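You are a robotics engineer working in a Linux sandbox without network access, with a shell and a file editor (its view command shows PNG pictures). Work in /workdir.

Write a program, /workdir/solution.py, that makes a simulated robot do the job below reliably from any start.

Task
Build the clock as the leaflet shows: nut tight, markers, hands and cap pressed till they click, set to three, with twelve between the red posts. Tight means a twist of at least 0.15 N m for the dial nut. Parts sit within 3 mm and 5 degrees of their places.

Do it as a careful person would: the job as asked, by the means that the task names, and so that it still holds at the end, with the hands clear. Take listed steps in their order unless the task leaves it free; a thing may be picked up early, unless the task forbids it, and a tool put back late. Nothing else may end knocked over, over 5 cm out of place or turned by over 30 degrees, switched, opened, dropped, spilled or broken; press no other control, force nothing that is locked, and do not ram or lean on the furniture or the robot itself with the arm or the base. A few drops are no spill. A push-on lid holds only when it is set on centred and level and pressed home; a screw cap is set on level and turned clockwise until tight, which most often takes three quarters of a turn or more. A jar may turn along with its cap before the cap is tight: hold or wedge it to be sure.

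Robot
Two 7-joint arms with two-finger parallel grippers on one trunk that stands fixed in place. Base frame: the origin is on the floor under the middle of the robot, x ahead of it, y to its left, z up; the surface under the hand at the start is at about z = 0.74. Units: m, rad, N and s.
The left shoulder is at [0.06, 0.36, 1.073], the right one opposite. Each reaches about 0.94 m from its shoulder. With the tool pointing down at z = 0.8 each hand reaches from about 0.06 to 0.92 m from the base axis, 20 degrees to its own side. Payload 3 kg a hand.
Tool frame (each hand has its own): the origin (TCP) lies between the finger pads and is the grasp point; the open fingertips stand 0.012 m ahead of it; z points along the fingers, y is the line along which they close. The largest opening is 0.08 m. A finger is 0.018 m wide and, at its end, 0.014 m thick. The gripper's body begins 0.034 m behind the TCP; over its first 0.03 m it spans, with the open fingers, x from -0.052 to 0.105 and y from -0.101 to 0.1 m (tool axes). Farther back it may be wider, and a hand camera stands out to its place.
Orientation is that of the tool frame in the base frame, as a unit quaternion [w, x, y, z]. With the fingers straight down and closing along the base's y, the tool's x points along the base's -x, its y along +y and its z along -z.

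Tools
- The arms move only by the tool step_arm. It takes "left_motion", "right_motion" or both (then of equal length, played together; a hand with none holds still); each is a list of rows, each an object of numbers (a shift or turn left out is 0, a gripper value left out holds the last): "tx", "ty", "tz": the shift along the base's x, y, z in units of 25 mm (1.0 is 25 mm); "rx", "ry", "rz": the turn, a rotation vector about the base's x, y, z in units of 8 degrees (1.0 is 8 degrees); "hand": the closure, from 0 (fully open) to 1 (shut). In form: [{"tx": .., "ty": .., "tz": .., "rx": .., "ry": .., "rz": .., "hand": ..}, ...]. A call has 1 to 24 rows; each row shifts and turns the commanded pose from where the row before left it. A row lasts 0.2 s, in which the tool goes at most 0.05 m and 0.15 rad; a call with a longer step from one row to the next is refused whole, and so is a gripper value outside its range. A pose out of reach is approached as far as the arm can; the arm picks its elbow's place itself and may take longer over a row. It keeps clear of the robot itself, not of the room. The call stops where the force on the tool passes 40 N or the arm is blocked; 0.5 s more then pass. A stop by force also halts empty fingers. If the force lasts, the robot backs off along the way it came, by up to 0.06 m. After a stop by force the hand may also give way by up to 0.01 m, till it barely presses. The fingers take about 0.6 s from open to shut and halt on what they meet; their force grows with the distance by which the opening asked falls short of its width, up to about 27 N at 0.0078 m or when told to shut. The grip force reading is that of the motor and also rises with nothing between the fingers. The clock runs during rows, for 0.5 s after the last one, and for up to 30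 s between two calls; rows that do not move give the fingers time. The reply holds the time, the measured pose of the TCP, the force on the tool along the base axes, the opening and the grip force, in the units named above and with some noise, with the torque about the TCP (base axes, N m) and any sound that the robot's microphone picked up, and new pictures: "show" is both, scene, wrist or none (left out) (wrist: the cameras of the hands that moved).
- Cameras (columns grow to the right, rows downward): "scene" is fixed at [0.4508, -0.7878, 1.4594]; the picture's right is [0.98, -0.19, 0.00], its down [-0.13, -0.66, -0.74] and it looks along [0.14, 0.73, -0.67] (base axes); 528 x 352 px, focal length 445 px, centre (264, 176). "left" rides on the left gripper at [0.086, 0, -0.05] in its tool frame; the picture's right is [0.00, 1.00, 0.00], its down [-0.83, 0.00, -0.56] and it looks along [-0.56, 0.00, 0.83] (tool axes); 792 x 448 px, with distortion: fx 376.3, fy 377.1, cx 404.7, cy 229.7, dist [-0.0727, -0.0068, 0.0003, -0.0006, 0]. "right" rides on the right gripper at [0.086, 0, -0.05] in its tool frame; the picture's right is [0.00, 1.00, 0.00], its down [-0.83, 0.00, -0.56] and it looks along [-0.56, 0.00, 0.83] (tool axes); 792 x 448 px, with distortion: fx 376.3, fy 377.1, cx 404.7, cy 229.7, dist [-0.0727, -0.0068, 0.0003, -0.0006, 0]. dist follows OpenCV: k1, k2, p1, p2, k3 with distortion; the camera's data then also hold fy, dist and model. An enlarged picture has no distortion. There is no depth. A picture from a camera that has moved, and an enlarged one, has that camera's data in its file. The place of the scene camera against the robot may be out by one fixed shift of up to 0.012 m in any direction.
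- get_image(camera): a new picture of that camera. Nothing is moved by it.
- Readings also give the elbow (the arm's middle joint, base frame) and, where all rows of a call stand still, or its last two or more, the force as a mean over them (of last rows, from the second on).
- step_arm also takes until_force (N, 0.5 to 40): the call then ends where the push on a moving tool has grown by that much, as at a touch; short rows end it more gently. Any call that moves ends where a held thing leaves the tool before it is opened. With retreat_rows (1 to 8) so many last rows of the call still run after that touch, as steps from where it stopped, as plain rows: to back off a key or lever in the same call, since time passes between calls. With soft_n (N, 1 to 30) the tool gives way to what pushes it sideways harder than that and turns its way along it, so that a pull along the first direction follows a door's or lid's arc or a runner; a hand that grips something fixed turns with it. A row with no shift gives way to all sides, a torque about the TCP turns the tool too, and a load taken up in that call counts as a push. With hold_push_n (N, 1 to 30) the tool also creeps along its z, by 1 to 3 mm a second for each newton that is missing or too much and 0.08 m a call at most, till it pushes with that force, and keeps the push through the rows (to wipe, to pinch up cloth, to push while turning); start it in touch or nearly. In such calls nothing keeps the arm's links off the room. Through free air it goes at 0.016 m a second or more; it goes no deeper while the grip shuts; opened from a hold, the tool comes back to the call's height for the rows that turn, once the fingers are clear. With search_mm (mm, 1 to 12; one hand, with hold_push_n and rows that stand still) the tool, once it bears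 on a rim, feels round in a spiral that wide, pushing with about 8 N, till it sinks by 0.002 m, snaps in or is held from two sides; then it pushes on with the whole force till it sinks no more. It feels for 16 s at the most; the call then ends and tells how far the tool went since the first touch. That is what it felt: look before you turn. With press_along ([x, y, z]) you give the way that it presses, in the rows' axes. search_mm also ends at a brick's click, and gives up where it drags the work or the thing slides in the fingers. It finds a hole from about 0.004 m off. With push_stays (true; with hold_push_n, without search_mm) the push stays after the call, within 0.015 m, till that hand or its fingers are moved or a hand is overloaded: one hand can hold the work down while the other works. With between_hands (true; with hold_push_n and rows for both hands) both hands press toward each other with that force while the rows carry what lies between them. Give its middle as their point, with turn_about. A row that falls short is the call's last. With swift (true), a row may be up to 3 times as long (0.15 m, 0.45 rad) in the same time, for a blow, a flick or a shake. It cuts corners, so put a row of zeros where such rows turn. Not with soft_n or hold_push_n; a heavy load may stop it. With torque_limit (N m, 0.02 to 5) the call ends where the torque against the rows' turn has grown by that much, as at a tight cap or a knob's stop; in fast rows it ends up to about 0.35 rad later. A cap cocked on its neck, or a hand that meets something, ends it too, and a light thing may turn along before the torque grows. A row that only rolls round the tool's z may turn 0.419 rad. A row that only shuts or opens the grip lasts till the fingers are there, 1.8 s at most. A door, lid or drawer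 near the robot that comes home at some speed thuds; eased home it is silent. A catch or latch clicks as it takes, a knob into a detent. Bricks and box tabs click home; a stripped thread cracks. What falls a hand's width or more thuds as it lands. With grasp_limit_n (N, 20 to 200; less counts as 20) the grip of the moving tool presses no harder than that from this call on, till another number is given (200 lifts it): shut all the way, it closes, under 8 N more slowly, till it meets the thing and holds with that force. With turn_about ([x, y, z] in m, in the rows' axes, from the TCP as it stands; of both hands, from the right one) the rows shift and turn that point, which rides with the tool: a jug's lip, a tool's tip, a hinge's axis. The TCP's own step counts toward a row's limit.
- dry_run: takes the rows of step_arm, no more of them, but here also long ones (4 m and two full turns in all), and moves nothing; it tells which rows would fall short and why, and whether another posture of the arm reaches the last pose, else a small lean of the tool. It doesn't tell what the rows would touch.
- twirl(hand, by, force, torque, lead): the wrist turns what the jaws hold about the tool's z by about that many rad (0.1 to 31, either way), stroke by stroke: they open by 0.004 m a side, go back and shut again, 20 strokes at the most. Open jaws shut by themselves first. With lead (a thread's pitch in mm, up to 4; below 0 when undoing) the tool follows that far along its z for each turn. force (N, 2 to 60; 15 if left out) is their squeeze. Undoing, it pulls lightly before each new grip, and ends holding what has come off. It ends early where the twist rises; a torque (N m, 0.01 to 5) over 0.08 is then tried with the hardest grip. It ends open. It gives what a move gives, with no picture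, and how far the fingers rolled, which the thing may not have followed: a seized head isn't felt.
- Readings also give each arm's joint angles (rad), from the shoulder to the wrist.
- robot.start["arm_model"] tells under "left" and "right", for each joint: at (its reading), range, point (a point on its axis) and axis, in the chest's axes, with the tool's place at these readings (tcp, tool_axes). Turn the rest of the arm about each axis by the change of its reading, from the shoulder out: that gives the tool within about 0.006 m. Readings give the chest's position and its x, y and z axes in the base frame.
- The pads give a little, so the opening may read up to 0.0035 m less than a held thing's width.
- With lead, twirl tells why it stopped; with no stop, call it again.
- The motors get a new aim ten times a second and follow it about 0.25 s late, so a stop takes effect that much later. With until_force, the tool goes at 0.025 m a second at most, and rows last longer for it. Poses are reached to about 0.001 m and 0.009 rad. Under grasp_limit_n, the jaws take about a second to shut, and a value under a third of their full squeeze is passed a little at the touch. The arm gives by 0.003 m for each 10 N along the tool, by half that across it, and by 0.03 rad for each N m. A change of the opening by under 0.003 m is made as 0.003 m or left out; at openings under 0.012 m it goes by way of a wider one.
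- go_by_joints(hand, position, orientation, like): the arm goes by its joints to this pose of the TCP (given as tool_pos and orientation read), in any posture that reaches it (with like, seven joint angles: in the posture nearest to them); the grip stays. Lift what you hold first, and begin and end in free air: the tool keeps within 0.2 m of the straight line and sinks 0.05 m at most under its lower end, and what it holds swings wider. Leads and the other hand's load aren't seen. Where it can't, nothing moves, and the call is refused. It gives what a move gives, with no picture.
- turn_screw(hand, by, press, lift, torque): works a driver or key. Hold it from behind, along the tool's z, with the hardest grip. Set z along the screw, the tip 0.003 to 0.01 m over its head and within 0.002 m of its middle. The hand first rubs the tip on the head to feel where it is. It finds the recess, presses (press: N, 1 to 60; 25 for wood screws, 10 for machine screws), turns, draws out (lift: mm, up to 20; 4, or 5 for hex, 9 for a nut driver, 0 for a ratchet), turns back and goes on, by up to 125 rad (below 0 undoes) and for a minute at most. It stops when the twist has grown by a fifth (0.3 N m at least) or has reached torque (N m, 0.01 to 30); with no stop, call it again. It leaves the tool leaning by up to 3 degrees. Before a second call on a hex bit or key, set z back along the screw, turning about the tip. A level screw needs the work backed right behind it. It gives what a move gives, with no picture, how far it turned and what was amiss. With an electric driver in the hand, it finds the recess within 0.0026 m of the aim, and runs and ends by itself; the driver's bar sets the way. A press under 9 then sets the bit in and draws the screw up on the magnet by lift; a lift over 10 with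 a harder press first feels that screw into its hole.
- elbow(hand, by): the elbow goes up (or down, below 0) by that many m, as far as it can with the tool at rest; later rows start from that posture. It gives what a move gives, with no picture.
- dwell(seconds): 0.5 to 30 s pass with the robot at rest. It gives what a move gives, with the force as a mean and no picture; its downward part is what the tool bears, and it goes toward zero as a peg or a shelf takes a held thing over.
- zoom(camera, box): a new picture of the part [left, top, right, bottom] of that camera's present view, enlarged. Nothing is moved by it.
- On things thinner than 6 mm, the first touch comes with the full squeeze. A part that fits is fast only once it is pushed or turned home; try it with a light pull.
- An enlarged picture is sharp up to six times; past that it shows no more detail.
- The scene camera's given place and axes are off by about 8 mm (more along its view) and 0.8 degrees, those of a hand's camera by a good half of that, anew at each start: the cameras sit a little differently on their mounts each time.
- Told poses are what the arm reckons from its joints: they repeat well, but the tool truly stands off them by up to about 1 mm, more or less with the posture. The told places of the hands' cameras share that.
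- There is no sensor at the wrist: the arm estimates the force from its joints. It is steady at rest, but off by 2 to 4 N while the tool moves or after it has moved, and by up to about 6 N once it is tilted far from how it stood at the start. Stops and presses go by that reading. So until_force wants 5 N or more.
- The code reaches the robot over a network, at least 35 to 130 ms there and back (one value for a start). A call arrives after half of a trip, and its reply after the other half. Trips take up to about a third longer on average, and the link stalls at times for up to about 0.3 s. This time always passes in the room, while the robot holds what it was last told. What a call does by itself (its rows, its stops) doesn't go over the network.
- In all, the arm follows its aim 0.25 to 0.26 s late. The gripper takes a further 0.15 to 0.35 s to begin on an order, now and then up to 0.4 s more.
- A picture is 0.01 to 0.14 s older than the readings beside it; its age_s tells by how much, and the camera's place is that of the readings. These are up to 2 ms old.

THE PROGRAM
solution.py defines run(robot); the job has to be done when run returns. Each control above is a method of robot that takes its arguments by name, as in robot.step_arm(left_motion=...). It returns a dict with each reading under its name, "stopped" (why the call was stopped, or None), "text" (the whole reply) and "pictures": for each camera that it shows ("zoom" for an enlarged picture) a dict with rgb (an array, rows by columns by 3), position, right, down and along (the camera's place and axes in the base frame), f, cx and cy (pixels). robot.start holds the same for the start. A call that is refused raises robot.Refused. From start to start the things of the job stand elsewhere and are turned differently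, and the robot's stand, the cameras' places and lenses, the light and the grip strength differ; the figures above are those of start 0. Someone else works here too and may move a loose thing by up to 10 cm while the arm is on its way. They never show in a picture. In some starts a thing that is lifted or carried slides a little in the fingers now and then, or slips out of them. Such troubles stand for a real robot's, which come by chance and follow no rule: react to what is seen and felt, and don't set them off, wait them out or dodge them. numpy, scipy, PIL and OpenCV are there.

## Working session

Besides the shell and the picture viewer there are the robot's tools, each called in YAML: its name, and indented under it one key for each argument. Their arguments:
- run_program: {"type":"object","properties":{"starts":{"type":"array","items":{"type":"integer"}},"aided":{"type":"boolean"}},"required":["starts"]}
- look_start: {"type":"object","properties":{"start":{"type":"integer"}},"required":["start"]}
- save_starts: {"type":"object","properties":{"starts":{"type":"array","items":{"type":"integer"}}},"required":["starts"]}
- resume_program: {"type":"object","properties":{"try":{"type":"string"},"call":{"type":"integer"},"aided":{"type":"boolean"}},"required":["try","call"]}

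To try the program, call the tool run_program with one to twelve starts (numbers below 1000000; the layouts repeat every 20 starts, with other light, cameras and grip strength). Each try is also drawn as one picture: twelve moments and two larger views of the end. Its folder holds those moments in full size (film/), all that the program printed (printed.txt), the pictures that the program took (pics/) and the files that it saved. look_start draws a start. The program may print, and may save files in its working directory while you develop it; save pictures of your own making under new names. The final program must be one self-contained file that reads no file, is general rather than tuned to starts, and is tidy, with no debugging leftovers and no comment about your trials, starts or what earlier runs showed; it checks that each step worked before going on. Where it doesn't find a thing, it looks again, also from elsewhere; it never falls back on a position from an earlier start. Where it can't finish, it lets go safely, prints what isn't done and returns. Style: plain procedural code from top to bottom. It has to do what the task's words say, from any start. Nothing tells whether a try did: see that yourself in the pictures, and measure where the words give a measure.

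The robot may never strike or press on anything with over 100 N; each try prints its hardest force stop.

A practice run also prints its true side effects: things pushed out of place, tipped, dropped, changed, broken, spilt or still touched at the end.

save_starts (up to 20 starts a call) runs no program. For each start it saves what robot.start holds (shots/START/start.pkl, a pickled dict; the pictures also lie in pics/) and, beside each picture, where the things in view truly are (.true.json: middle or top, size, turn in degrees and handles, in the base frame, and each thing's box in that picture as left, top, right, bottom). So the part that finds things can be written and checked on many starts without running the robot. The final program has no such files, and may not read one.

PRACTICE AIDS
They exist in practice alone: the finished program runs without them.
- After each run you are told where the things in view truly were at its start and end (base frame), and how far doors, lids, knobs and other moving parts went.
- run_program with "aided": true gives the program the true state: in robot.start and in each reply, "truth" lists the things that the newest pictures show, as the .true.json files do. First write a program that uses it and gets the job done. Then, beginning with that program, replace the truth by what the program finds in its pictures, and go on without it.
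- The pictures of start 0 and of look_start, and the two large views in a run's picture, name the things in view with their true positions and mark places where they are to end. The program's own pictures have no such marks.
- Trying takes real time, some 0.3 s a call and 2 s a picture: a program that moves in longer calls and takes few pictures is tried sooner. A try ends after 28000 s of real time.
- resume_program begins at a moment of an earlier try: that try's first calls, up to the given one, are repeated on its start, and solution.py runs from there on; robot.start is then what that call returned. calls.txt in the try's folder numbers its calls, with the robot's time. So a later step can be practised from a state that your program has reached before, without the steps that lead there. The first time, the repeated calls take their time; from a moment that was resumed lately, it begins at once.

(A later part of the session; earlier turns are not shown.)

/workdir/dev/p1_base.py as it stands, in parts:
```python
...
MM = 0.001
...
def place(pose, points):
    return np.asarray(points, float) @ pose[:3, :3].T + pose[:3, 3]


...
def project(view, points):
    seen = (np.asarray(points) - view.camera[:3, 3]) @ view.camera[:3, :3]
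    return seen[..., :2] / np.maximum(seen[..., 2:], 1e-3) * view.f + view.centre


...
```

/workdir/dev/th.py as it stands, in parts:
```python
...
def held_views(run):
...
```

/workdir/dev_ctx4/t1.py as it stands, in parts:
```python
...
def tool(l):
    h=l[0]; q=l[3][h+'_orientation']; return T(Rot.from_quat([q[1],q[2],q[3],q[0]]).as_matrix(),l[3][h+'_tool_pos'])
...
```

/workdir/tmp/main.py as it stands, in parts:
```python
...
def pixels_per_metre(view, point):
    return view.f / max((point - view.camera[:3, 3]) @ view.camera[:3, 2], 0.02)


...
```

```bash
cd /workdir && cat dev/p7_panel.py dev/p9_run.py dev/hook.py dev/build.sh dev/s.sh; cat dev/ed.py; cat dev/th.py; cat dev/m.py
```

```text
# ---------------------------------------------------------------- the panel
# It is too wide for one pair of jaws and too low to be pinched by its faces, so it is carried between the
# shut left fingers and the two open right fingers, which lean so that their tips reach under its edges.

def square(pose):
    """The same square thing with its x axis toward the side that faces most nearly forward."""
    yaw = bearing(pose[:, 0])
    return pose @ upright((0, 0, 0), wrap(yaw, np.pi / 2) - yaw)


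def measure_panel(hand, rough):
    travel(hand, viewpoint(hand, rough[:3, 3], 0.24, 0.0, 15 * DEG))
    view = close_view(hand, place(rough, hole_places()), 35 * MM)
    pose = search([view], panel_outline, turned(rough, np.arange(-8, 9) * DEG), 16 * MM, MM)[0]
    pose = fit([view], panel_outline, pose, doubts(4 * MM, 8 * MM, 3 * DEG, 4 * DEG), 4 * MM)[0]
    pose, seen = fit([view], panel_outline, pose, doubts(2 * MM, MM, 2 * DEG, 0.5 * DEG))
    print("   panel", pose[:3, 3] * 1000, turn_vector(pose[:3, :3]) / DEG, round(seen, 2))
    return pose if seen > 0.6 else None


def locate_panel():
    for view in look_around("right"):
        rough = find_panel(view, W.table + PANEL_ON_BLOCK)
        panel = None if rough is None else measure_panel("right", rough)
        if panel is not None:
            return square(panel)
    raise Trouble("the panel was not found")


def panel_grips(panel):
    """For each hand, the tool pose at which its fingers just touch the panel's lower edge."""
    grips = {}
    for hand, x in (("left", -38 * MM), ("right", -12 * MM)):
        edge = place(panel, [x, SIDE[hand] * PANEL_HALF, -PANEL_THICKNESS])
        if hand == "left":
            pose = pose_at(edge, azimuth(hand, edge) - 170 * DEG, 22 * DEG)
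            touch = [8.5 * MM, 12 * MM, 9 * MM]
        else:
            pose = pose_at(edge, bearing(panel[:, 0]) + 90 * DEG, -10 * DEG)
            touch = [-9 * MM, 0, 7 * MM]
        pose[:3] -= tool_frame(pose)[:3, :3] @ touch
        grips[hand] = pose
    return grips


def shifted(pose, shift):
    return pose + np.r_[shift, 0, 0, 0]


def drag_panel(panel, shift):
    """Slides the panel on what bears it with the two right fingertips. Returns its new pose."""
    hand = "right"
    start = pose_at(panel[:3, 3] + FINGERTIP * UP)
    set_jaws(hand, 24 * MM)
    travel(hand, raised(start, 8 * MM))
    touch_down(hand, start[2] - 6 * MM, 8)
    push(hand, 10, 1.0)
    play(lines({hand: shifted(W.aim[hand], shift)}, 0.02), hold_push_n=10)
    lift(hand, 40 * MM)
    moved = measure_panel(hand, frame(shift) @ panel)
    return locate_panel() if moved is None else square(moved)


def panel_in_hands(guess):
    """The pose of the panel between the hands, as the left camera sees it."""
    view = close_view("left", place(guess, hole_places()), 20 * MM)
    pose = search([view], panel_outline, turned(guess, np.arange(-4, 5) * DEG), 8 * MM, 0.5 * MM)[0]
    pose, seen = fit([view], panel_outline, pose, doubts(2 * MM, 3 * MM, 2 * DEG, 1.5 * DEG), 1.5 * MM)
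    print("   carried", pose[:3, 3] * 1000, (pose - guess)[:3, 3] * 1000, turn_vector(pose[:3, :3]) / DEG, round(seen, 2))
    if seen < 0.4:
        raise Trouble("the panel is not between the hands")
    return pose


def carry(panel, goal, speed):
    """Moves both hands as one, so that the panel goes from one pose to another. Returns where it then is."""
    change = np.r_[goal[:3, 3] - panel[:3, 3], turn_vector(goal[:3, :3] @ panel[:3, :3].T)]
    steps = int(np.ceil(max(1, (np.linalg.norm(change[:3]) + 0.15 * np.linalg.norm(change[3:])) / (0.2 * speed))))
    moves = [frame(panel[:3, 3] + share * change[:3], turn(share * change[3:]) @ panel[:3, :3]) @ inverse(panel)
             for share in np.arange(1, steps + 1) / steps]
    stopped = play({hand: [tool_pose(step @ tool_frame(W.aim[hand]), W.aim[hand][3]) for step in moves] for hand in HANDS})
    if stopped:
        raise Trouble(f"carrying the panel was stopped: {stopped}")
    return panel_in_hands(goal)


def across():
    """The level direction from the left hand to the right one."""
    return unit(np.r_[(W.aim["right"] - W.aim["left"])[:2], 0])


def close_hands(by, speed):
    play(lines({hand: shifted(W.aim[hand], SIDE[hand] * by * across()) for hand in HANDS}, speed))


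def clasp_panel(panel):
    """Brings a hand to either side of the panel and presses them together."""
    grips, gap = panel_grips(panel), 7 * MM
    print("   spare", [(round(spare_reach(h, grips[h]), 3), round(spare_roll(h, grips[h]) / DEG)) for h in HANDS])
    inward = unit(np.r_[(grips["right"] - grips["left"])[:2], 0])
    wide = {hand: shifted(grips[hand], -SIDE[hand] * gap * inward) for hand in HANDS}
    set_jaws("left", 0)
    set_jaws("right", FULL_OPENING)
    travel("right", raised(wide["right"], 0.1))
    cross("left", shifted(wide["left"], [-0.08, 0.12, 0.1]))
    move("left", raised(wide["left"], 0.1))
    move_hands({hand: raised(wide[hand], 20 * MM) for hand in HANDS}, 0.1)
    if apart(panel_in_hands(panel)[:3, 3], panel[:3, 3]) > 5 * MM or any(touch_down(hand, wide[hand][2], 8, 2 * MM) for hand in HANDS):
        raise Trouble("the hands do not come down beside the panel")
    rest()
    free = {hand: reading(hand, "contact_force") for hand in HANDS}
    close_hands(gap, 0.02)
    for _ in range(16):
        rest()
        squeeze = [-SIDE[hand] * (reading(hand, "contact_force") - free[hand]) @ inward for hand in HANDS]
        if np.mean(squeeze) > 15:
            print("   squeeze", np.array(squeeze), _)
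            return
        close_hands(0.8 * MM, 0.02)
    raise Trouble("the hands do not close on the panel")


def carry_panel(panel):
    """Lifts the clasped panel over the shaft and lowers it down the bush, trying a little to each side if it bears on it."""
    def over(height, aside=np.zeros(3)):
        return upright(shaft_point(height + PANEL_THICKNESS) + aside, bearing(square(W.cradle)[:, 0]))

    panel, bush = panel_in_hands(panel), SHAFT[0][1]
    high = over(SHAFT[-1][1] + 15 * MM)
    panel = carry(panel, frame((high[2, 3] - panel[2, 3]) * UP) @ panel, 0.03)
    panel = carry(panel, high, 0.06)
    panel = carry(panel, over(SHAFT[-1][1] + 3 * MM), 0.015)
    for aside in [np.zeros(3), *(0.8 * MM * heading(np.arange(6) * np.pi / 3))]:
        panel = carry(panel, over(bush + 2 * MM, aside), 0.015)
        panel = carry(panel, over(bush - 3 * MM, aside), 0.015)
        if panel[2, 3] < over(bush - 1.5 * MM)[2, 3]:
            panel = carry(panel, over(27 * MM), 0.015)
            carry(panel, over(22 * MM), 0.015)
            return


def seat_panel():
    views = []
    for yaw in (-45, 45):
        travel("left", viewpoint("left", shaft_point(40 * MM), 0.17, yaw * DEG, 0.0))
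        views.append(close_view("left", shaft_point(40 * MM), 30 * MM))
    measure_shaft(views, 27 * MM)
    panel = locate_panel()
    if apart(panel[:3, 3], W.movement[:3, 3]) > 12 * MM:
        for _ in range(2):
            short = 22 * MM - spare_reach("left", panel_grips(panel)["left"])
            shift = min(0.75 * short, 42 * MM - W.dragged)
            if shift > 4 * MM:
                moved = drag_panel(panel, shift * panel[:3, :3] @ np.array([-1, 1, 0]))
                W.dragged, panel = W.dragged + np.abs(moved - panel)[:2, 3].max(), moved
        try:
            W.two = True
            clasp_panel(panel)
            carry_panel(panel)
        finally:
            close_hands(-10 * MM, 0.01)
            W.aim = {hand: pose_now(hand) for hand in HANDS}
            move_hands({hand: raised(W.aim[hand], max(0.0, W.table + 0.17 - W.aim[hand][2])) for hand in HANDS}, 0.1)
            W.two = False
        W.views.clear()
        panel = measure_panel("right", W.panel)
    for _ in range(4):
        if panel is None:
            break
        if abs(panel[2, 3] - W.panel[2, 3]) < 1.5 * MM and lean_of(panel) < 1.2 * DEG and apart(panel[:3, 3], W.cradle[:3, 3]) < 3 * MM:
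            W.panel_seated = True
            return
        panel = drag_panel(panel, np.r_[(W.cradle - panel)[:2, 3], 0])
    raise Trouble("the panel does not lie in the cradle")


# ---------------------------------------------------------------- the job

def regroup():
    """After a trouble: the hands up, keeping what they still hold, and a fresh look at where the clock stands."""
    rest()
    W.views.clear()
    for hand in HANDS:
        follow_wrist(hand)
        if W.aim[hand][2] < W.table + CARRY - 3 * MM and (W.held is None or W.held.hand != hand):
            set_jaws(hand, min(opening(hand) + 6 * MM, FULL_OPENING))
        rise(hand)
        if np.abs(W.aim[hand][4:]).max() > 30 * DEG:
            move(hand, pose_at(W.aim[hand][:3], W.aim[hand][3]))
    if W.cradle is not None:
        measure_cradle(W.held.hand if W.held else hand_for(W.cradle[:3, 3] + 0.1 * UP))


def persist(name, step):
    """Tries a step until it has worked. Returns whether it has."""
    W.clicks = 0
    for W.attempt in range(6):
        try:
            if W.attempt:
                regroup()
            step()
            return True
        except (Trouble, W.robot.Refused) as trouble:
            print(f"TROUBLE {name}: {trouble}")
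    return False


STEPS = [("calibrating the left camera", partial(calibrate, "left")),
         ("calibrating the right camera", partial(calibrate, "right")),
         ("movement", seat_movement),
         ("rubber washer", partial(fit_washer, "rubber washer")),
         ("panel", seat_panel),
         ("brass washer", partial(fit_washer, "brass washer")),
         ("dial nut", tighten_nut),
         *[(f"large marker {count + 1}", partial(set_marker, "large marker")) for count in range(4)],
         *[(f"small marker {count + 1}", partial(set_marker, "small marker")) for count in range(8)],
         ("hour hand", partial(fit_hand, "hour hand", "right", 3)),
         ("minute hand", partial(fit_hand, "minute hand", "left", 0)),
         ("cap", fit_cap)]


# ================= DEV HOOK =================
import pickle as _pk, os as _os, time as _time, traceback as _tb, builtins as _bi, re as _re
_log = open('log.txt', 'w')
np.set_printoptions(suppress=True, precision=2, linewidth=200)
def print(*a):
    _bi.print(*a, file=_log, flush=True)
    if str(a[0]).startswith('TROUBLE'): _bi.print(str(a[0])[8:110])
class _Rob:
    def __init__(s, r): s.r = r; s.n = 0; s.ey = 0; s.h = 'left'; s.start = r.start; s.Refused = r.Refused
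    def __getattr__(s, name):
        f = getattr(s.r, name)
        def g(**k):
            s.n += 1
            rep = f(**k)
            if name != 'zoom':
                h = k.get('hand') or ('left' if 'left_motion' in k else 'right' if 'right_motion' in k else getattr(s, 'h', 'left')); s.h = h
                opts = {a: b for a, b in k.items() if not a.endswith('_motion')}
                s.ey = max(s.ey, rep['left_elbow'][1]); opts = {a: b for a, b in opts.items() if a not in ('hand', 'position', 'orientation', 'like')}
                if name == 'go_by_joints': opts = np.array(rep[h + '_joint angles'])
                rows = k.get(h + '_motion', [])
                extra = ' '.join(l for l in rep['text'].split('\n') if not _re.match(r'(left_|right_|time|chest|\w+ joints allow)', l))
                hs = HANDS if 'left_motion' in k and 'right_motion' in k or name == 'dwell' and getattr(W, 'two', 0) else [h]
                if name != 'dwell' or VERBOSE: print(f"  #{s.n} t{rep['time']:.0f} {name} {len(rows)}{rows[0] if len(rows)==1 and 'hand' in rows[0] else ''} {opts if len(opts) else ''}", *[f"{h[0]} {np.array(rep[h+'_tool_pos'])*1000} F{np.round(rep[h+'_contact_force'],0)} w{rep[h+'_grip_width']*1000:.1f}" for h in hs], extra[:400])
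            return rep
        return g
_fit, _cv, _wv, _pics = fit, close_view, wide_view, []
def _flush():
    while _pics:
        n, v = _pics.pop(0)
        im = np.clip(np.exp(v.shade) - 16, 0, 255).astype('u1')[..., ::-1].copy()
        im[v.clear == 0] = im[v.clear == 0] * 0.75 + 20
        for k, (o, p, seen) in enumerate(list(v.marks.values())[-14:]):
            for q in traced(v, o, p)[1]:
                if np.abs(q).max() < 5000: cv2.circle(im, (int(q[0] * 16), int(q[1] * 16)), 20, (255, 255, 0) if seen > .6 else (0, 0, 255), -1, cv2.LINE_AA, 4)
            if k < 4: cv2.putText(im, f'{seen:.2f}', (5, 60 + 25 * k), 0, .8, (0, 255, 255), 2)
        cv2.putText(im, f'#{n}', (5, 28), 0, 1, (0, 255, 0), 2)
        cv2.imwrite(f'v{n:04d}.jpg', im)
        if KEEP:
            u = SimpleNamespace(**vars(v)); u.rgb = cv2.imencode('.png', np.clip(np.exp(v.shade) - 15.5, 0, 255).astype('u1'))[1]; u.clear = cv2.imencode('.png', v.clear)[1]
            u.fields = {}; u.marks = {k: m[1:] for k, m in v.marks.items()}; del u.shade; _pk.dump(u, open(f'v{n:04d}.pkl', 'wb'))
def fit(views, outline, pose, doubt, reach=MM):
    p, seen = _fit(views, outline, pose, doubt, reach)
    for v in views:
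        if hasattr(v, 'marks'): v.marks[(getattr(getattr(outline, 'func', outline), '__name__', '').replace('case', 'movement'), *np.round(p[:2, 3] * 40))] = (outline, p, seen)
    return p, seen
def _keep(v):
    if len(_pics) > 6: keep = _pics[-5:]; del _pics[-5:]; _flush(); _pics.extend(keep)
    v.marks = {}; _pics.append((W.robot.n, v)); return v
def close_view(*a, **k): return _keep(_cv(*a, **k))
def wide_view(*a, **k): return _keep(_wv(*a, **k))
def _save(i):
    d = {k: v for k, v in vars(W).items() if k != 'robot'}
    d['views'] = [SimpleNamespace(**{**vars(v), 'fields': {}, 'marks': {}, 'shade': v.shade.astype('f2')}) for v in W.views[-6:]]
    _pk.dump((W.robot.n, d), open(f'ck{i}.pkl', 'wb'))
def run(robot):
    rob = _Rob(robot); first = 0; t0 = _time.time()
    if RESUME:
        first = RESUME[1]; rob.n, d = _pk.load(open(f'/workdir/runs/{RESUME[0]}/ck{first}.pkl', 'rb')); vars(W).update(d); W.robot = rob
        for v in W.views: v.shade = v.shade.astype('f4')
    else:
        begin(rob)
    try:
        for i, (name, step) in list(enumerate(STEPS))[first:LAST]:
            if not W.settled: rest()
            _save(i); print(f'== step {i} {name} call {rob.n} real {_time.time()-t0:.0f} elbow y {rob.ey:.2f}'); rob.ey = 0
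            if not persist(name, step): _bi.print('GAVE UP', name); break
        rest(); _save(i + 1); print(f'== step {i+1} end call {rob.n}')
    except Exception:
        print(_tb.format_exc()[-900:]); _bi.print('FAILED')
    _flush()
#!/bin/bash
# usage: build.sh [LAST] [RESUME_DIR STEP]
cd /workdir
R=None; [ -n "$2" ] && R="('$2',$3)"
{ cat $(ls dev/p[0-9]*.py | LC_ALL=C sort); [ -f dev/x.py ] && cat dev/x.py; echo; echo "LAST=${1:-None}; RESUME=$R; VERBOSE=${V:-0}; KEEP=${K:-1}"; cat dev/hook.py; } > solution.py
python3 -m pyflakes solution.py 2>/dev/null | grep -v "redefinition\|imported but" ; python3 -m py_compile solution.py
[ -n "$2" ] && grep "== step $3 " runs/$2/log.txt
true
#!/bin/bash
# summary of a run's log, one line per step; s.sh RUN [first step [last step]]
grep -v "^  #" /workdir/runs/$1/log.txt | cut -c1-150 | sed 's/  */ /g; s/\[ /[/g; s/ \]/]/g' | awk -v a=${2:-0} -v b=${3:-99} '/^==/{on=($3>=a&&$3<=b); if(on)printf "\n%s:",$0;next}on{printf "%s;",$0}' | cut -c1-${C:-1000}; echo
def sub(path, old, new, count=1):
    path='/workdir/dev/'+path; s=open(path).read()
    assert old in s, (path, old[:60])
    open(path,'w').write(s.replace(old,new,count))
def between(path, a, b, new):
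    path='/workdir/dev/'+path; s=open(path).read(); i=s.index(a); j=s.index(b,i+1) if b else len(s)
    open(path,'w').write(s[:i]+new+s[j:])
exec(open('dev/data.py').read())
import main,re
def views_of(run):
    steps=[(int(m.group(2)),m.group(1)) for m in re.finditer(r'== step \d+ (.*?) call (\d+)',open(f'runs/{run}/log.txt').read())]
    for f in sorted(glob.glob(f'runs/{run}/v*.pkl')):
        n=int(f[-8:-4]); name=re.sub(r' \d+$','',[s for c,s in steps if c<n][-1]); yield n,name,f
def loadv(f):
    v=pickle.load(open(f,'rb')); v.rgb=cv2.imdecode(v.rgb,1); v.clear=cv2.imdecode(v.clear,0); v.shade=np.log(v.rgb.astype(np.float32)+16); return v
def remask(v,width):
    v.clear[:]=1; half,margin=width/2,1.5*MM
    for side in (-1, 1):
        for sections in (((0.012, 0, 0.014), (-0.006, 0, 0.014)), ((-0.006, 0.005, 0.014), (-0.03, 0.013, 0.03))):
            hide(v, place(v.tool, [(x * (0.0095 + margin), side * (half + y), z + margin) for x in (-1, 1) for z, inner, outer in sections for y in (inner - margin, outer + margin)]))
def held_views(run):
    for n,name,f in views_of(run):
        if name not in PARTS: continue
        v=pickle.load(open(f,'rb'))
        for k,(p,seen) in v.marks.items():
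            q=inverse(v.tool)@p
            if k[0]=='round_outline' and np.linalg.norm(q[:3,3])<14*MM:
                v=loadv(f); remask(v,2*PARTS[name].radius-1.5*MM); yield n,name,v,q
import sys,cv2,numpy as np,glob
# m.py RUN cols width n1 n2 ... (a-b ranges)
run=sys.argv[1]; cols=int(sys.argv[2]); w=int(sys.argv[3]); fs=[]
allf=sorted(glob.glob(f'/workdir/runs/{run}/v*.jpg'))
for a in sys.argv[4:]:
    lo,hi=(a.split('-')+[a])[:2]
    fs+=[f for f in allf if int(lo)<=int(f[-8:-4])<=int(hi)]
h=int(w*.5657); ims=[cv2.resize(cv2.imread(f),(w,h),interpolation=cv2.INTER_AREA) for f in fs]
while len(ims)%cols: ims.append(0*ims[0])
cv2.imwrite('/workdir/tmp/a.png',np.vstack([np.hstack(ims[i:i+cols]) for i in range(0,len(ims),cols)]))
```

```bash
cd /workdir && sed -i "s/extra = ' '.join(l for l in rep\['text'\].split('\\\\n') if not _re.match(r'(left_|right_|time|chest|\\\\w+ joints allow)', l))/extra = _re.sub(r'stops so far: \\\\d+, the hardest at \\\\d+ N', '', ' '.join(l for l in rep['text'].split('\\\\n') if not _re.match(r'(left_|right_|time|chest|\\\\w+ joints allow)', l)))/" dev/hook.py && grep -n "extra =" dev/hook.py; C=4000 dev/s.sh 025_start26 13 13; awk '/== step 13/{on=1} /== step 14/{on=0} on' runs/025_start26/log.txt | sed -E 's/stops so far: [0-9]+, the hardest at [0-9]+ N//' | cut -c1-260 | head -40
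```

```text
23:                extra = _re.sub(r'stops so far: \d+, the hardest at \d+ N', '', ' '.join(l for l in rep['text'].split('\n') if not _re.match(r'(left_|right_|time|chest|\w+ joints allow)', l)))

== step 13 small marker 3 call 474 real 596 elbow y 0.33: part small marker [443.32 213.93 766.91] 0.88; grip [0.68 -0.01 4.89] 0 False; dial [0.38 -0.25 -0.23] 0.95; SLID [-0.12 0.01 -7.09] [0. 13.45 -0.] 0.38; hole 4 [0.26 -0.17 0.04] 0.67; down [0.42 0.19 8.31]; searched [2.82 -0.51 8.21]; down [2.62 -0.51 8.21]; searched [4.22 -0.51 8.21]; SLID [0.11 0.07 5.81] [0. 21.16 -0.] 0.49;TROUBLE small marker 3: the small marker does not go on; cradle [517.14 -104.64 740.07] -100.4 0.9; dial [1.4 -1.14 0.23] 0.81; SLID [-0.08 -0.08 3.01] [-0. -2.61 0.] 0.67; hole 4 [-1.47 0.03 0.02] 1.0; down [-0.28 0.13 1.45]; pushed 0; dial [-0.41 0.63 -0.47] 0.98; sits [0.04 0.84 4.54] 0.0 0.1; dial [-0.22 0.04 -0.33] 0.96; sits [-0.02 -0.02 4.54] 0.0 0.07;TROUBLE small marker 3: the small marker is not in its place; cradle [517.58 -104.83 740.13] -100.4 0.9; dial [0.55 -0.22 -0.45] 1.0; sits [0.02 1.28 4.62] 0.0 0.1; dial [-0.03 -0.15 -0.19] 0.97; sits [1.04 0.58 4.22] 0.0 0.07; stray small marker [493.58 -37.06 803.99] [489.1 -31.22 797.07] 103 -45 0.17 True; stray small marker [611. -200. 758.06] [607.87 -203.72 774.21] 73 169 0.23 False; stray small marker [463.57 -57.9 803.99] [466.62 -64.35 800.59] 32 -141 0.16 False; stray small marker [467. 16. 758.06] [470.08 3.14 742.33] 107 -101 0.31 False; stray small marker [548. -256. 758.06] [550.81 -266.68 739.71] 77 -104 0.12 True; stray small marker [592. -262. 758.06] [585.47 -272.01 743.67] 76 -98 0.26 True; stray small marker [610. -264. 758.06] [612.77 -277.64 734.42] 93 -98 0.2 True; stray small marker [508. -251. 758.06] [498.31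 -259.83 743.25] 104 82 0.24 True; stray small marker [617. -153. 758.06] [600.18 -150.56 771.06] 72 -15 0.21 False; stray small marker [613. -174. 758.06] [599.84 -165.79 778.12] 72 169 0.24 False; stray small marker [506. 16. 758.06] [496.32 7.86 739.26] 89 80 0.22 True; stray small marker [451.47 -129.31 803.99] [460.94 -130.85 796.4] 28 -19 0.14 False; stray small marker [600. -12. 758.06] [602.21 -21.79 736.31] 72 79 0.2 False; stray small marker [484. 27. 758.06] [477.7 30.5 754.43] 93 90 0.24 True; part small marker [443.6 213.17 767.1] 1.0; grip [0.79 0.01 4.6] 0 False; dial [0.04 0.14 0.19] 0.95; held [-0.23 0.16 0.01] 0.62; hole 4 [0.03 -0.04 0.02] 0.71; down [0.22 -0.26 1.02]; pushed 1;

== step 13 small marker 3 call 474 real 596 elbow y 0.33
  #475 t723 step_arm 1{'hand': 0.7250000000000001}  l [ 541.5 -174.8  832.2] F[ 1. -1.  0.] w20.3 
  #476 t724 step_arm 2  l [ 541.4 -174.6  880.7] F[ 4. -0.  1.] w20.3 
  #477 t727 step_arm 11  l [441.3 214.9 879.5] F[ 3. -1.  1.] w20.3 
  #480 t729 step_arm 3  l [443.7 213.7 799.2] F[3. 0. 0.] w20.3 
   part small marker [443.32 213.93 766.91] 0.88
  #483 t731 step_arm 1  l [443.8 213.7 783.7] F[ 2. -0.  3.] w20.3 
  #484 t733 step_arm 7 {'until_force': 6.0} l [443.8 213.7 771.7] F[ 0. -1.  6.] w20.3 
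  #485 t734 step_arm 1{'hand': 1.0}  l [444.  213.4 771.8] F[ 1. -0.  0.] w10.3  stopped in row 1 (left hand): the force on the tool passed its limit at 40 N (the readings are from after the stop); the commanded pose is now the measured one
   grip [ 0.68 -0.01  4.89] 0 False
  #486 t735 step_arm 3  l [443.5 213.7 781.6] F[ 1. -1. -0.] w13.6 
  #487 t736 step_arm 3  l [443.8 214.1 880.4] F[3. 1. 0.] w13.6 
  #488 t739 step_arm 9  l [587.2 -81.7 880.8] F[ 1. -1.  2.] w13.6 
  #489 t740 step_arm 1  l [586.5 -81.7 873.7] F[ 1. -1.  2.] w13.6 
   dial [ 0.38 -0.25 -0.23] 0.95
  #492 t742 step_arm 2  l [587. -82. 829.] F[ 2. -0.  2.] w13.6 
   SLID [-0.12  0.01 -7.09] [ 0.   13.45 -0.  ] 0.38
   hole 4 [ 0.26 -0.17  0.04] 0.67
  #495 t744 step_arm 3  l [586.2 -82.6 814.5] F[1. 0. 4.] w13.6 
  #496 t745 step_arm 7 {'until_force': 6.0} l [587.  -81.4 814.8] F[2. 1. 2.] w13.7  stopped in row 4 (left hand): the force on the tool changed by as much as was asked; the commanded pose now lies on the row's line, as far along as the tool got
   down [0.42 0.19 8.31]
  #497 t761 step_arm 8 {'hold_push_n': 8, 'search_mm': 2.5} l [589.4 -82.1 814.7] F[1. 1. 3.] w13.6 the left tool went since the first touch: [0.0028, -0.0002, 0.0001]  stopped in row 8 (left hand): the force on the tool passed its limit at 40 N (the readings 
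   searched [ 2.82 -0.51  8.21]
  #498 t763 step_arm 8 {'until_force': 6.0} l [589.2 -82.1 814.7] F[-1.  2.  3.] w13.6  stopped in row 4 (left hand): the force on the tool changed by as much as was asked; the commanded pose now lies on the row's line, as far along as the tool got
   down [ 2.62 -0.51  8.21]
  #499 t780 step_arm 8 {'hold_push_n': 8, 'search_mm': 2.5} l [590.8 -82.1 814.7] F[-1. -0.  9.] w13.4 the left tool went since the first touch: [0.0003, 0.0012, 0.0] 
   searched [ 4.22 -0.51  8.21]
  #500 t781 step_arm 2  l [590.9 -81.1 877. ] F[ 1. -0.  1.] w13.6 
  #501 t782 step_arm 1  l [590.8 -81.2 881.4] F[2. 2. 1.] w13.6 
   SLID [0.11 0.07 5.81] [ 0.   21.16 -0.  ] 0.49
TROUBLE small marker 3: the small marker does not go on
  #505 t785 step_arm 4  l [ 494.7 -105.2  964.1] F[2. 0. 0.] w13.6 
   cradle [ 517.14 -104.64  740.07] -100.4 0.9
  #508 t788 step_arm 7  l [582.1 -80.3 879.8] F[1. 1. 2.] w13.6 
  #509 t789 step_arm 2  l [581.5 -80.2 959.4] F[3. 1. 2.] w13.6 
  #510 t790 go_by_joints 0 [ 1.22  0.44 -0.53  1.98 -0.54  0.38  1.25] l [581.6 -80.4 960.3] F[3. 2. 2.] w13.6 
  #511 t791 step_arm 2  l [582.4 -79.9 880.1] F[1. 2. 2.] w13.6 
  #512 t792 step_arm 1  l [582.3 -80.1 871.8] F[3. 2. 2.] w13.6 
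   dial [ 1.4  -1.14  0.23] 0.81
  #515 t794 step_arm 2  l [582.7 -80.9 826.5] F[2. 1. 3.] w13.6 
```

```bash
cd /workdir && python3 dev/m.py 025_start26 3 600 478-535; ls runs/025_start26 | awk '/v0(4[789]|5[0-4]).*jpg/' | tr '\n' ' '
```

```text
v0479.jpg v0482.jpg v0491.jpg v0494.jpg v0503.jpg v0507.jpg v0514.jpg v0517.jpg v0527.jpg v0528.jpg v0534.jpg v0535.jpg v0542.jpg v0546.jpg v0547.jpg 
```

View /workdir/tmp/a.png

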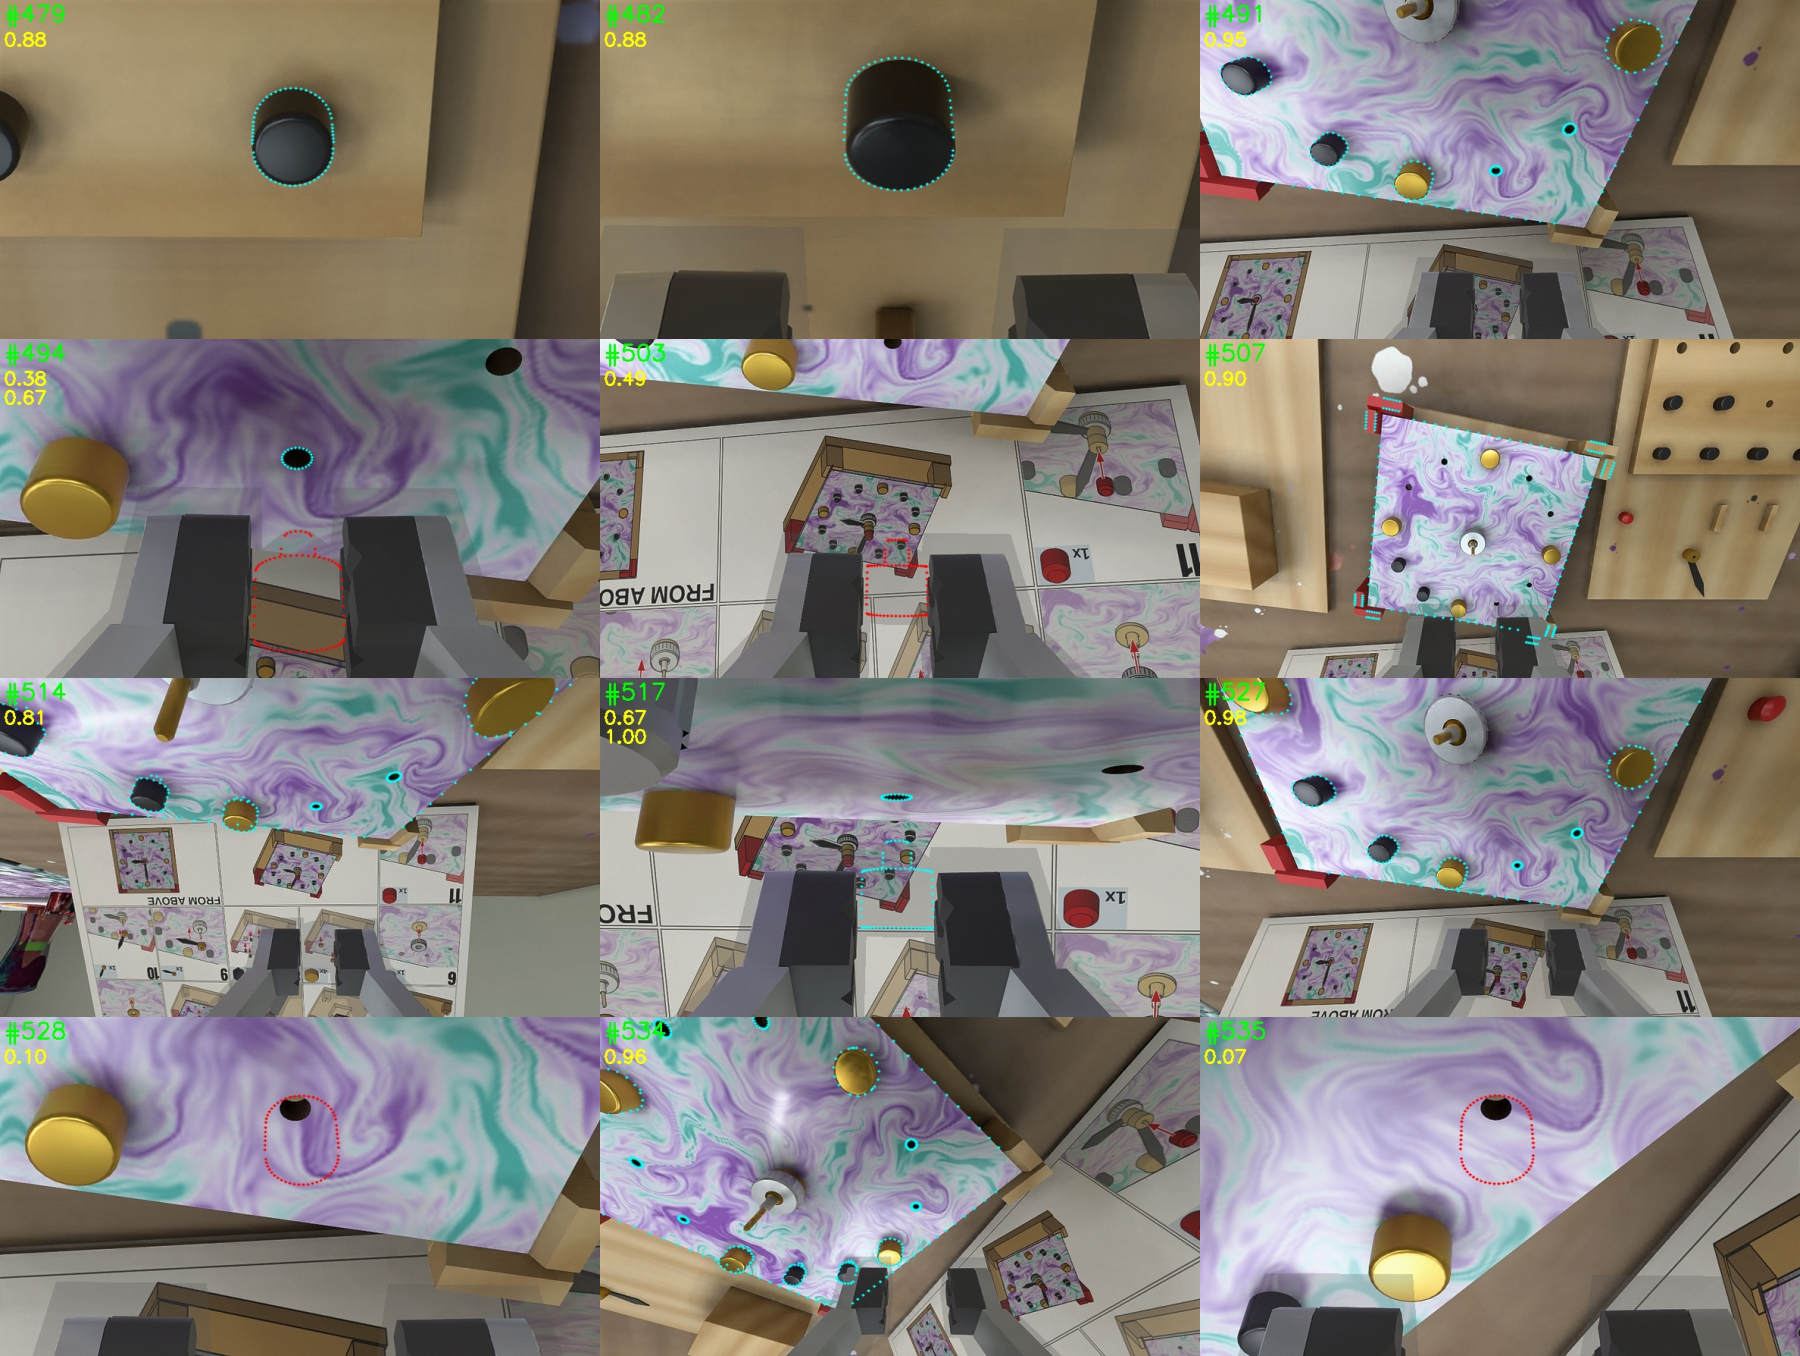

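```bash
cd /workdir && cat dev/data.py; ls runs; cat > dev/t10.py <<'EOF'
exec(open('dev/th.py').read())
import sys
ims=[]
for run in sys.argv[1:]:
    last=None
    for n,name,v,q in held_views(run):
        if name==last and name.endswith('marker') and len(ims)%3: continue
        last=name
        c=project(v,place(v.tool,[0,0,8*MM])); s=pixels_per_metre(v,v.tool[:3,3])*17*MM
        M=np.array([[110/s,0,110-c[0]*110/s],[0,110/s,110-c[1]*110/s]])
        im=cv2.warpAffine(v.rgb[...,::-1].copy(),M,(220,220)); cv2.putText(im,f'{run[-2:]} {n}',(3,16),0,.5,(0,255,0),1); ims.append(im)
while len(ims)%9: ims.append(0*ims[0])
cv2.imwrite('tmp/a.png',np.vstack([np.hstack(ims[i:i+9]) for i in range(0,len(ims),9)]))
EOF
python3 dev/t10.py 025_start3 025_start9 025_start26
```

```text
import sys,glob,pickle; sys.path.insert(0,'dev')
from util import mont
def load_main():
    src=''.join(open(f).read() for f in sorted(glob.glob('dev/p[0-9]*.py')))
    open('tmp/main.py','w').write(src)
    return src
load_main(); sys.path.insert(0,'tmp')
from main import *
def load(s,run='007'):
    d=pickle.load(open(f'runs/{run}_start{s}/data.pkl','rb'))
    for t,v in d['views']:
        v.rgb=cv2.imdecode(v.rgb,1); v.clear=cv2.imdecode(v.clear,0); v.shade=np.log(v.rgb.astype(np.float32)+16)
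    W.mount=dict(d['mount']); W.table=TABLE_Z; W.mount_doubt={h:8*MM for h in HANDS}
    for t,v in d['views']:
        v.tool[:3,3]=v.read[:3,3]; v.camera=v.tool@W.mount[v.hand]
    return d
STARTS=[1,3,4,10,14,18]
def rgb_of(v): return np.clip(np.exp(v.shade)-16,0,255).astype('u1')
def draw(v,items,im=None,r=1):
    im=rgb_of(v).copy() if im is None else im
    for outline,pose in items:
        pts,px,n=traced(v,outline,pose)
        for p in px:
            if np.abs(p).max()<5000: cv2.circle(im,(int(round(p[0]*16)),int(round(p[1]*16))),r*16,(0,255,255),-1,cv2.LINE_AA,4)
    return im
def ring_outline(r): return lambda eye: ring(r,0,24)
np.set_printoptions(suppress=True,linewidth=170)
import json
def truth_of(s):
    T={}
    for f in glob.glob(f'shots/{s}/pics/*.true.json'):
        d=json.load(open(f))
        for t in (d if isinstance(d,list) else d.get('things',d)):
            if t not in T.setdefault(t['name'],[]): T[t['name']].append(t)
    return T
def tune(make,p0,items,reach=(2*MM,MM,.6*MM,.5*MM)):
    """make(p)->outline ; items: (views,pose,doubt). p in mm"""
    p=np.array(p0,float); xs=[np.zeros(len(d)) for _,_,d in items]
    def pose_of(pose,d,x):
        sh,sp=(x@d).reshape(2,3); return frame(pose[:3,3]+sh,turn(sp)@pose[:3,:3])
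    for r in reach:
        obs=[]
        for k,(vs,pose,d) in enumerate(items):
            P=pose_of(pose,d,xs[k])
            for v in vs:
                eye=place(inverse(P),v.camera[:3,3]); pts,px,n=traced(v,make(p*MM),P); sc=pixels_per_metre(v,P[:3,3])
                f,sure,seen=nearby_edges(v,px,n,max(2,r*sc)); obs.append((k,v,eye,px+f[:,None]*n,n,np.sqrt(sure*seen)/sc/MM))
        cuts=np.cumsum([len(p)]+[len(x) for x in xs])[:-1]
        def res(y):
            q,*X=np.split(y,cuts); o=make(q*MM); out=[0.01*(q-p0),0.1*np.concatenate(X)]
            for k,v,eye,tg,n,w in obs:
                e=o(eye)
                out.append(((project(v,place(pose_of(items[k][1],items[k][2],X[k]),e[:,:3]))-tg)*n).sum(1)*w if len(e)==len(n) else np.zeros(len(n)))
            return np.concatenate(out)
        y=least_squares(res,np.r_[p,np.concatenate(xs)],loss='cauchy',f_scale=r/MM/3,max_nfev=12).x
        p,*xs=np.split(y,cuts)
    return p,[pose_of(pose,d,x) for (_,pose,d),x in zip(items,xs)]
002_start0
003_start0
004_start0
005_start0
006_start0
007_start1
007_start10
007_start14
007_start18
007_start3
007_start4
008_start0
008_start14
008_start9
009_start14
010_start14
011_start14
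012_start14
013_start14
014_start14
015_start14
016_start14
017_start14
018_start14
019_start14
020_start14
021_start14
022_start14
023_start14
024_start0
024_start3
024_start6
024_start9
025_start26
025_start3
025_start9
```

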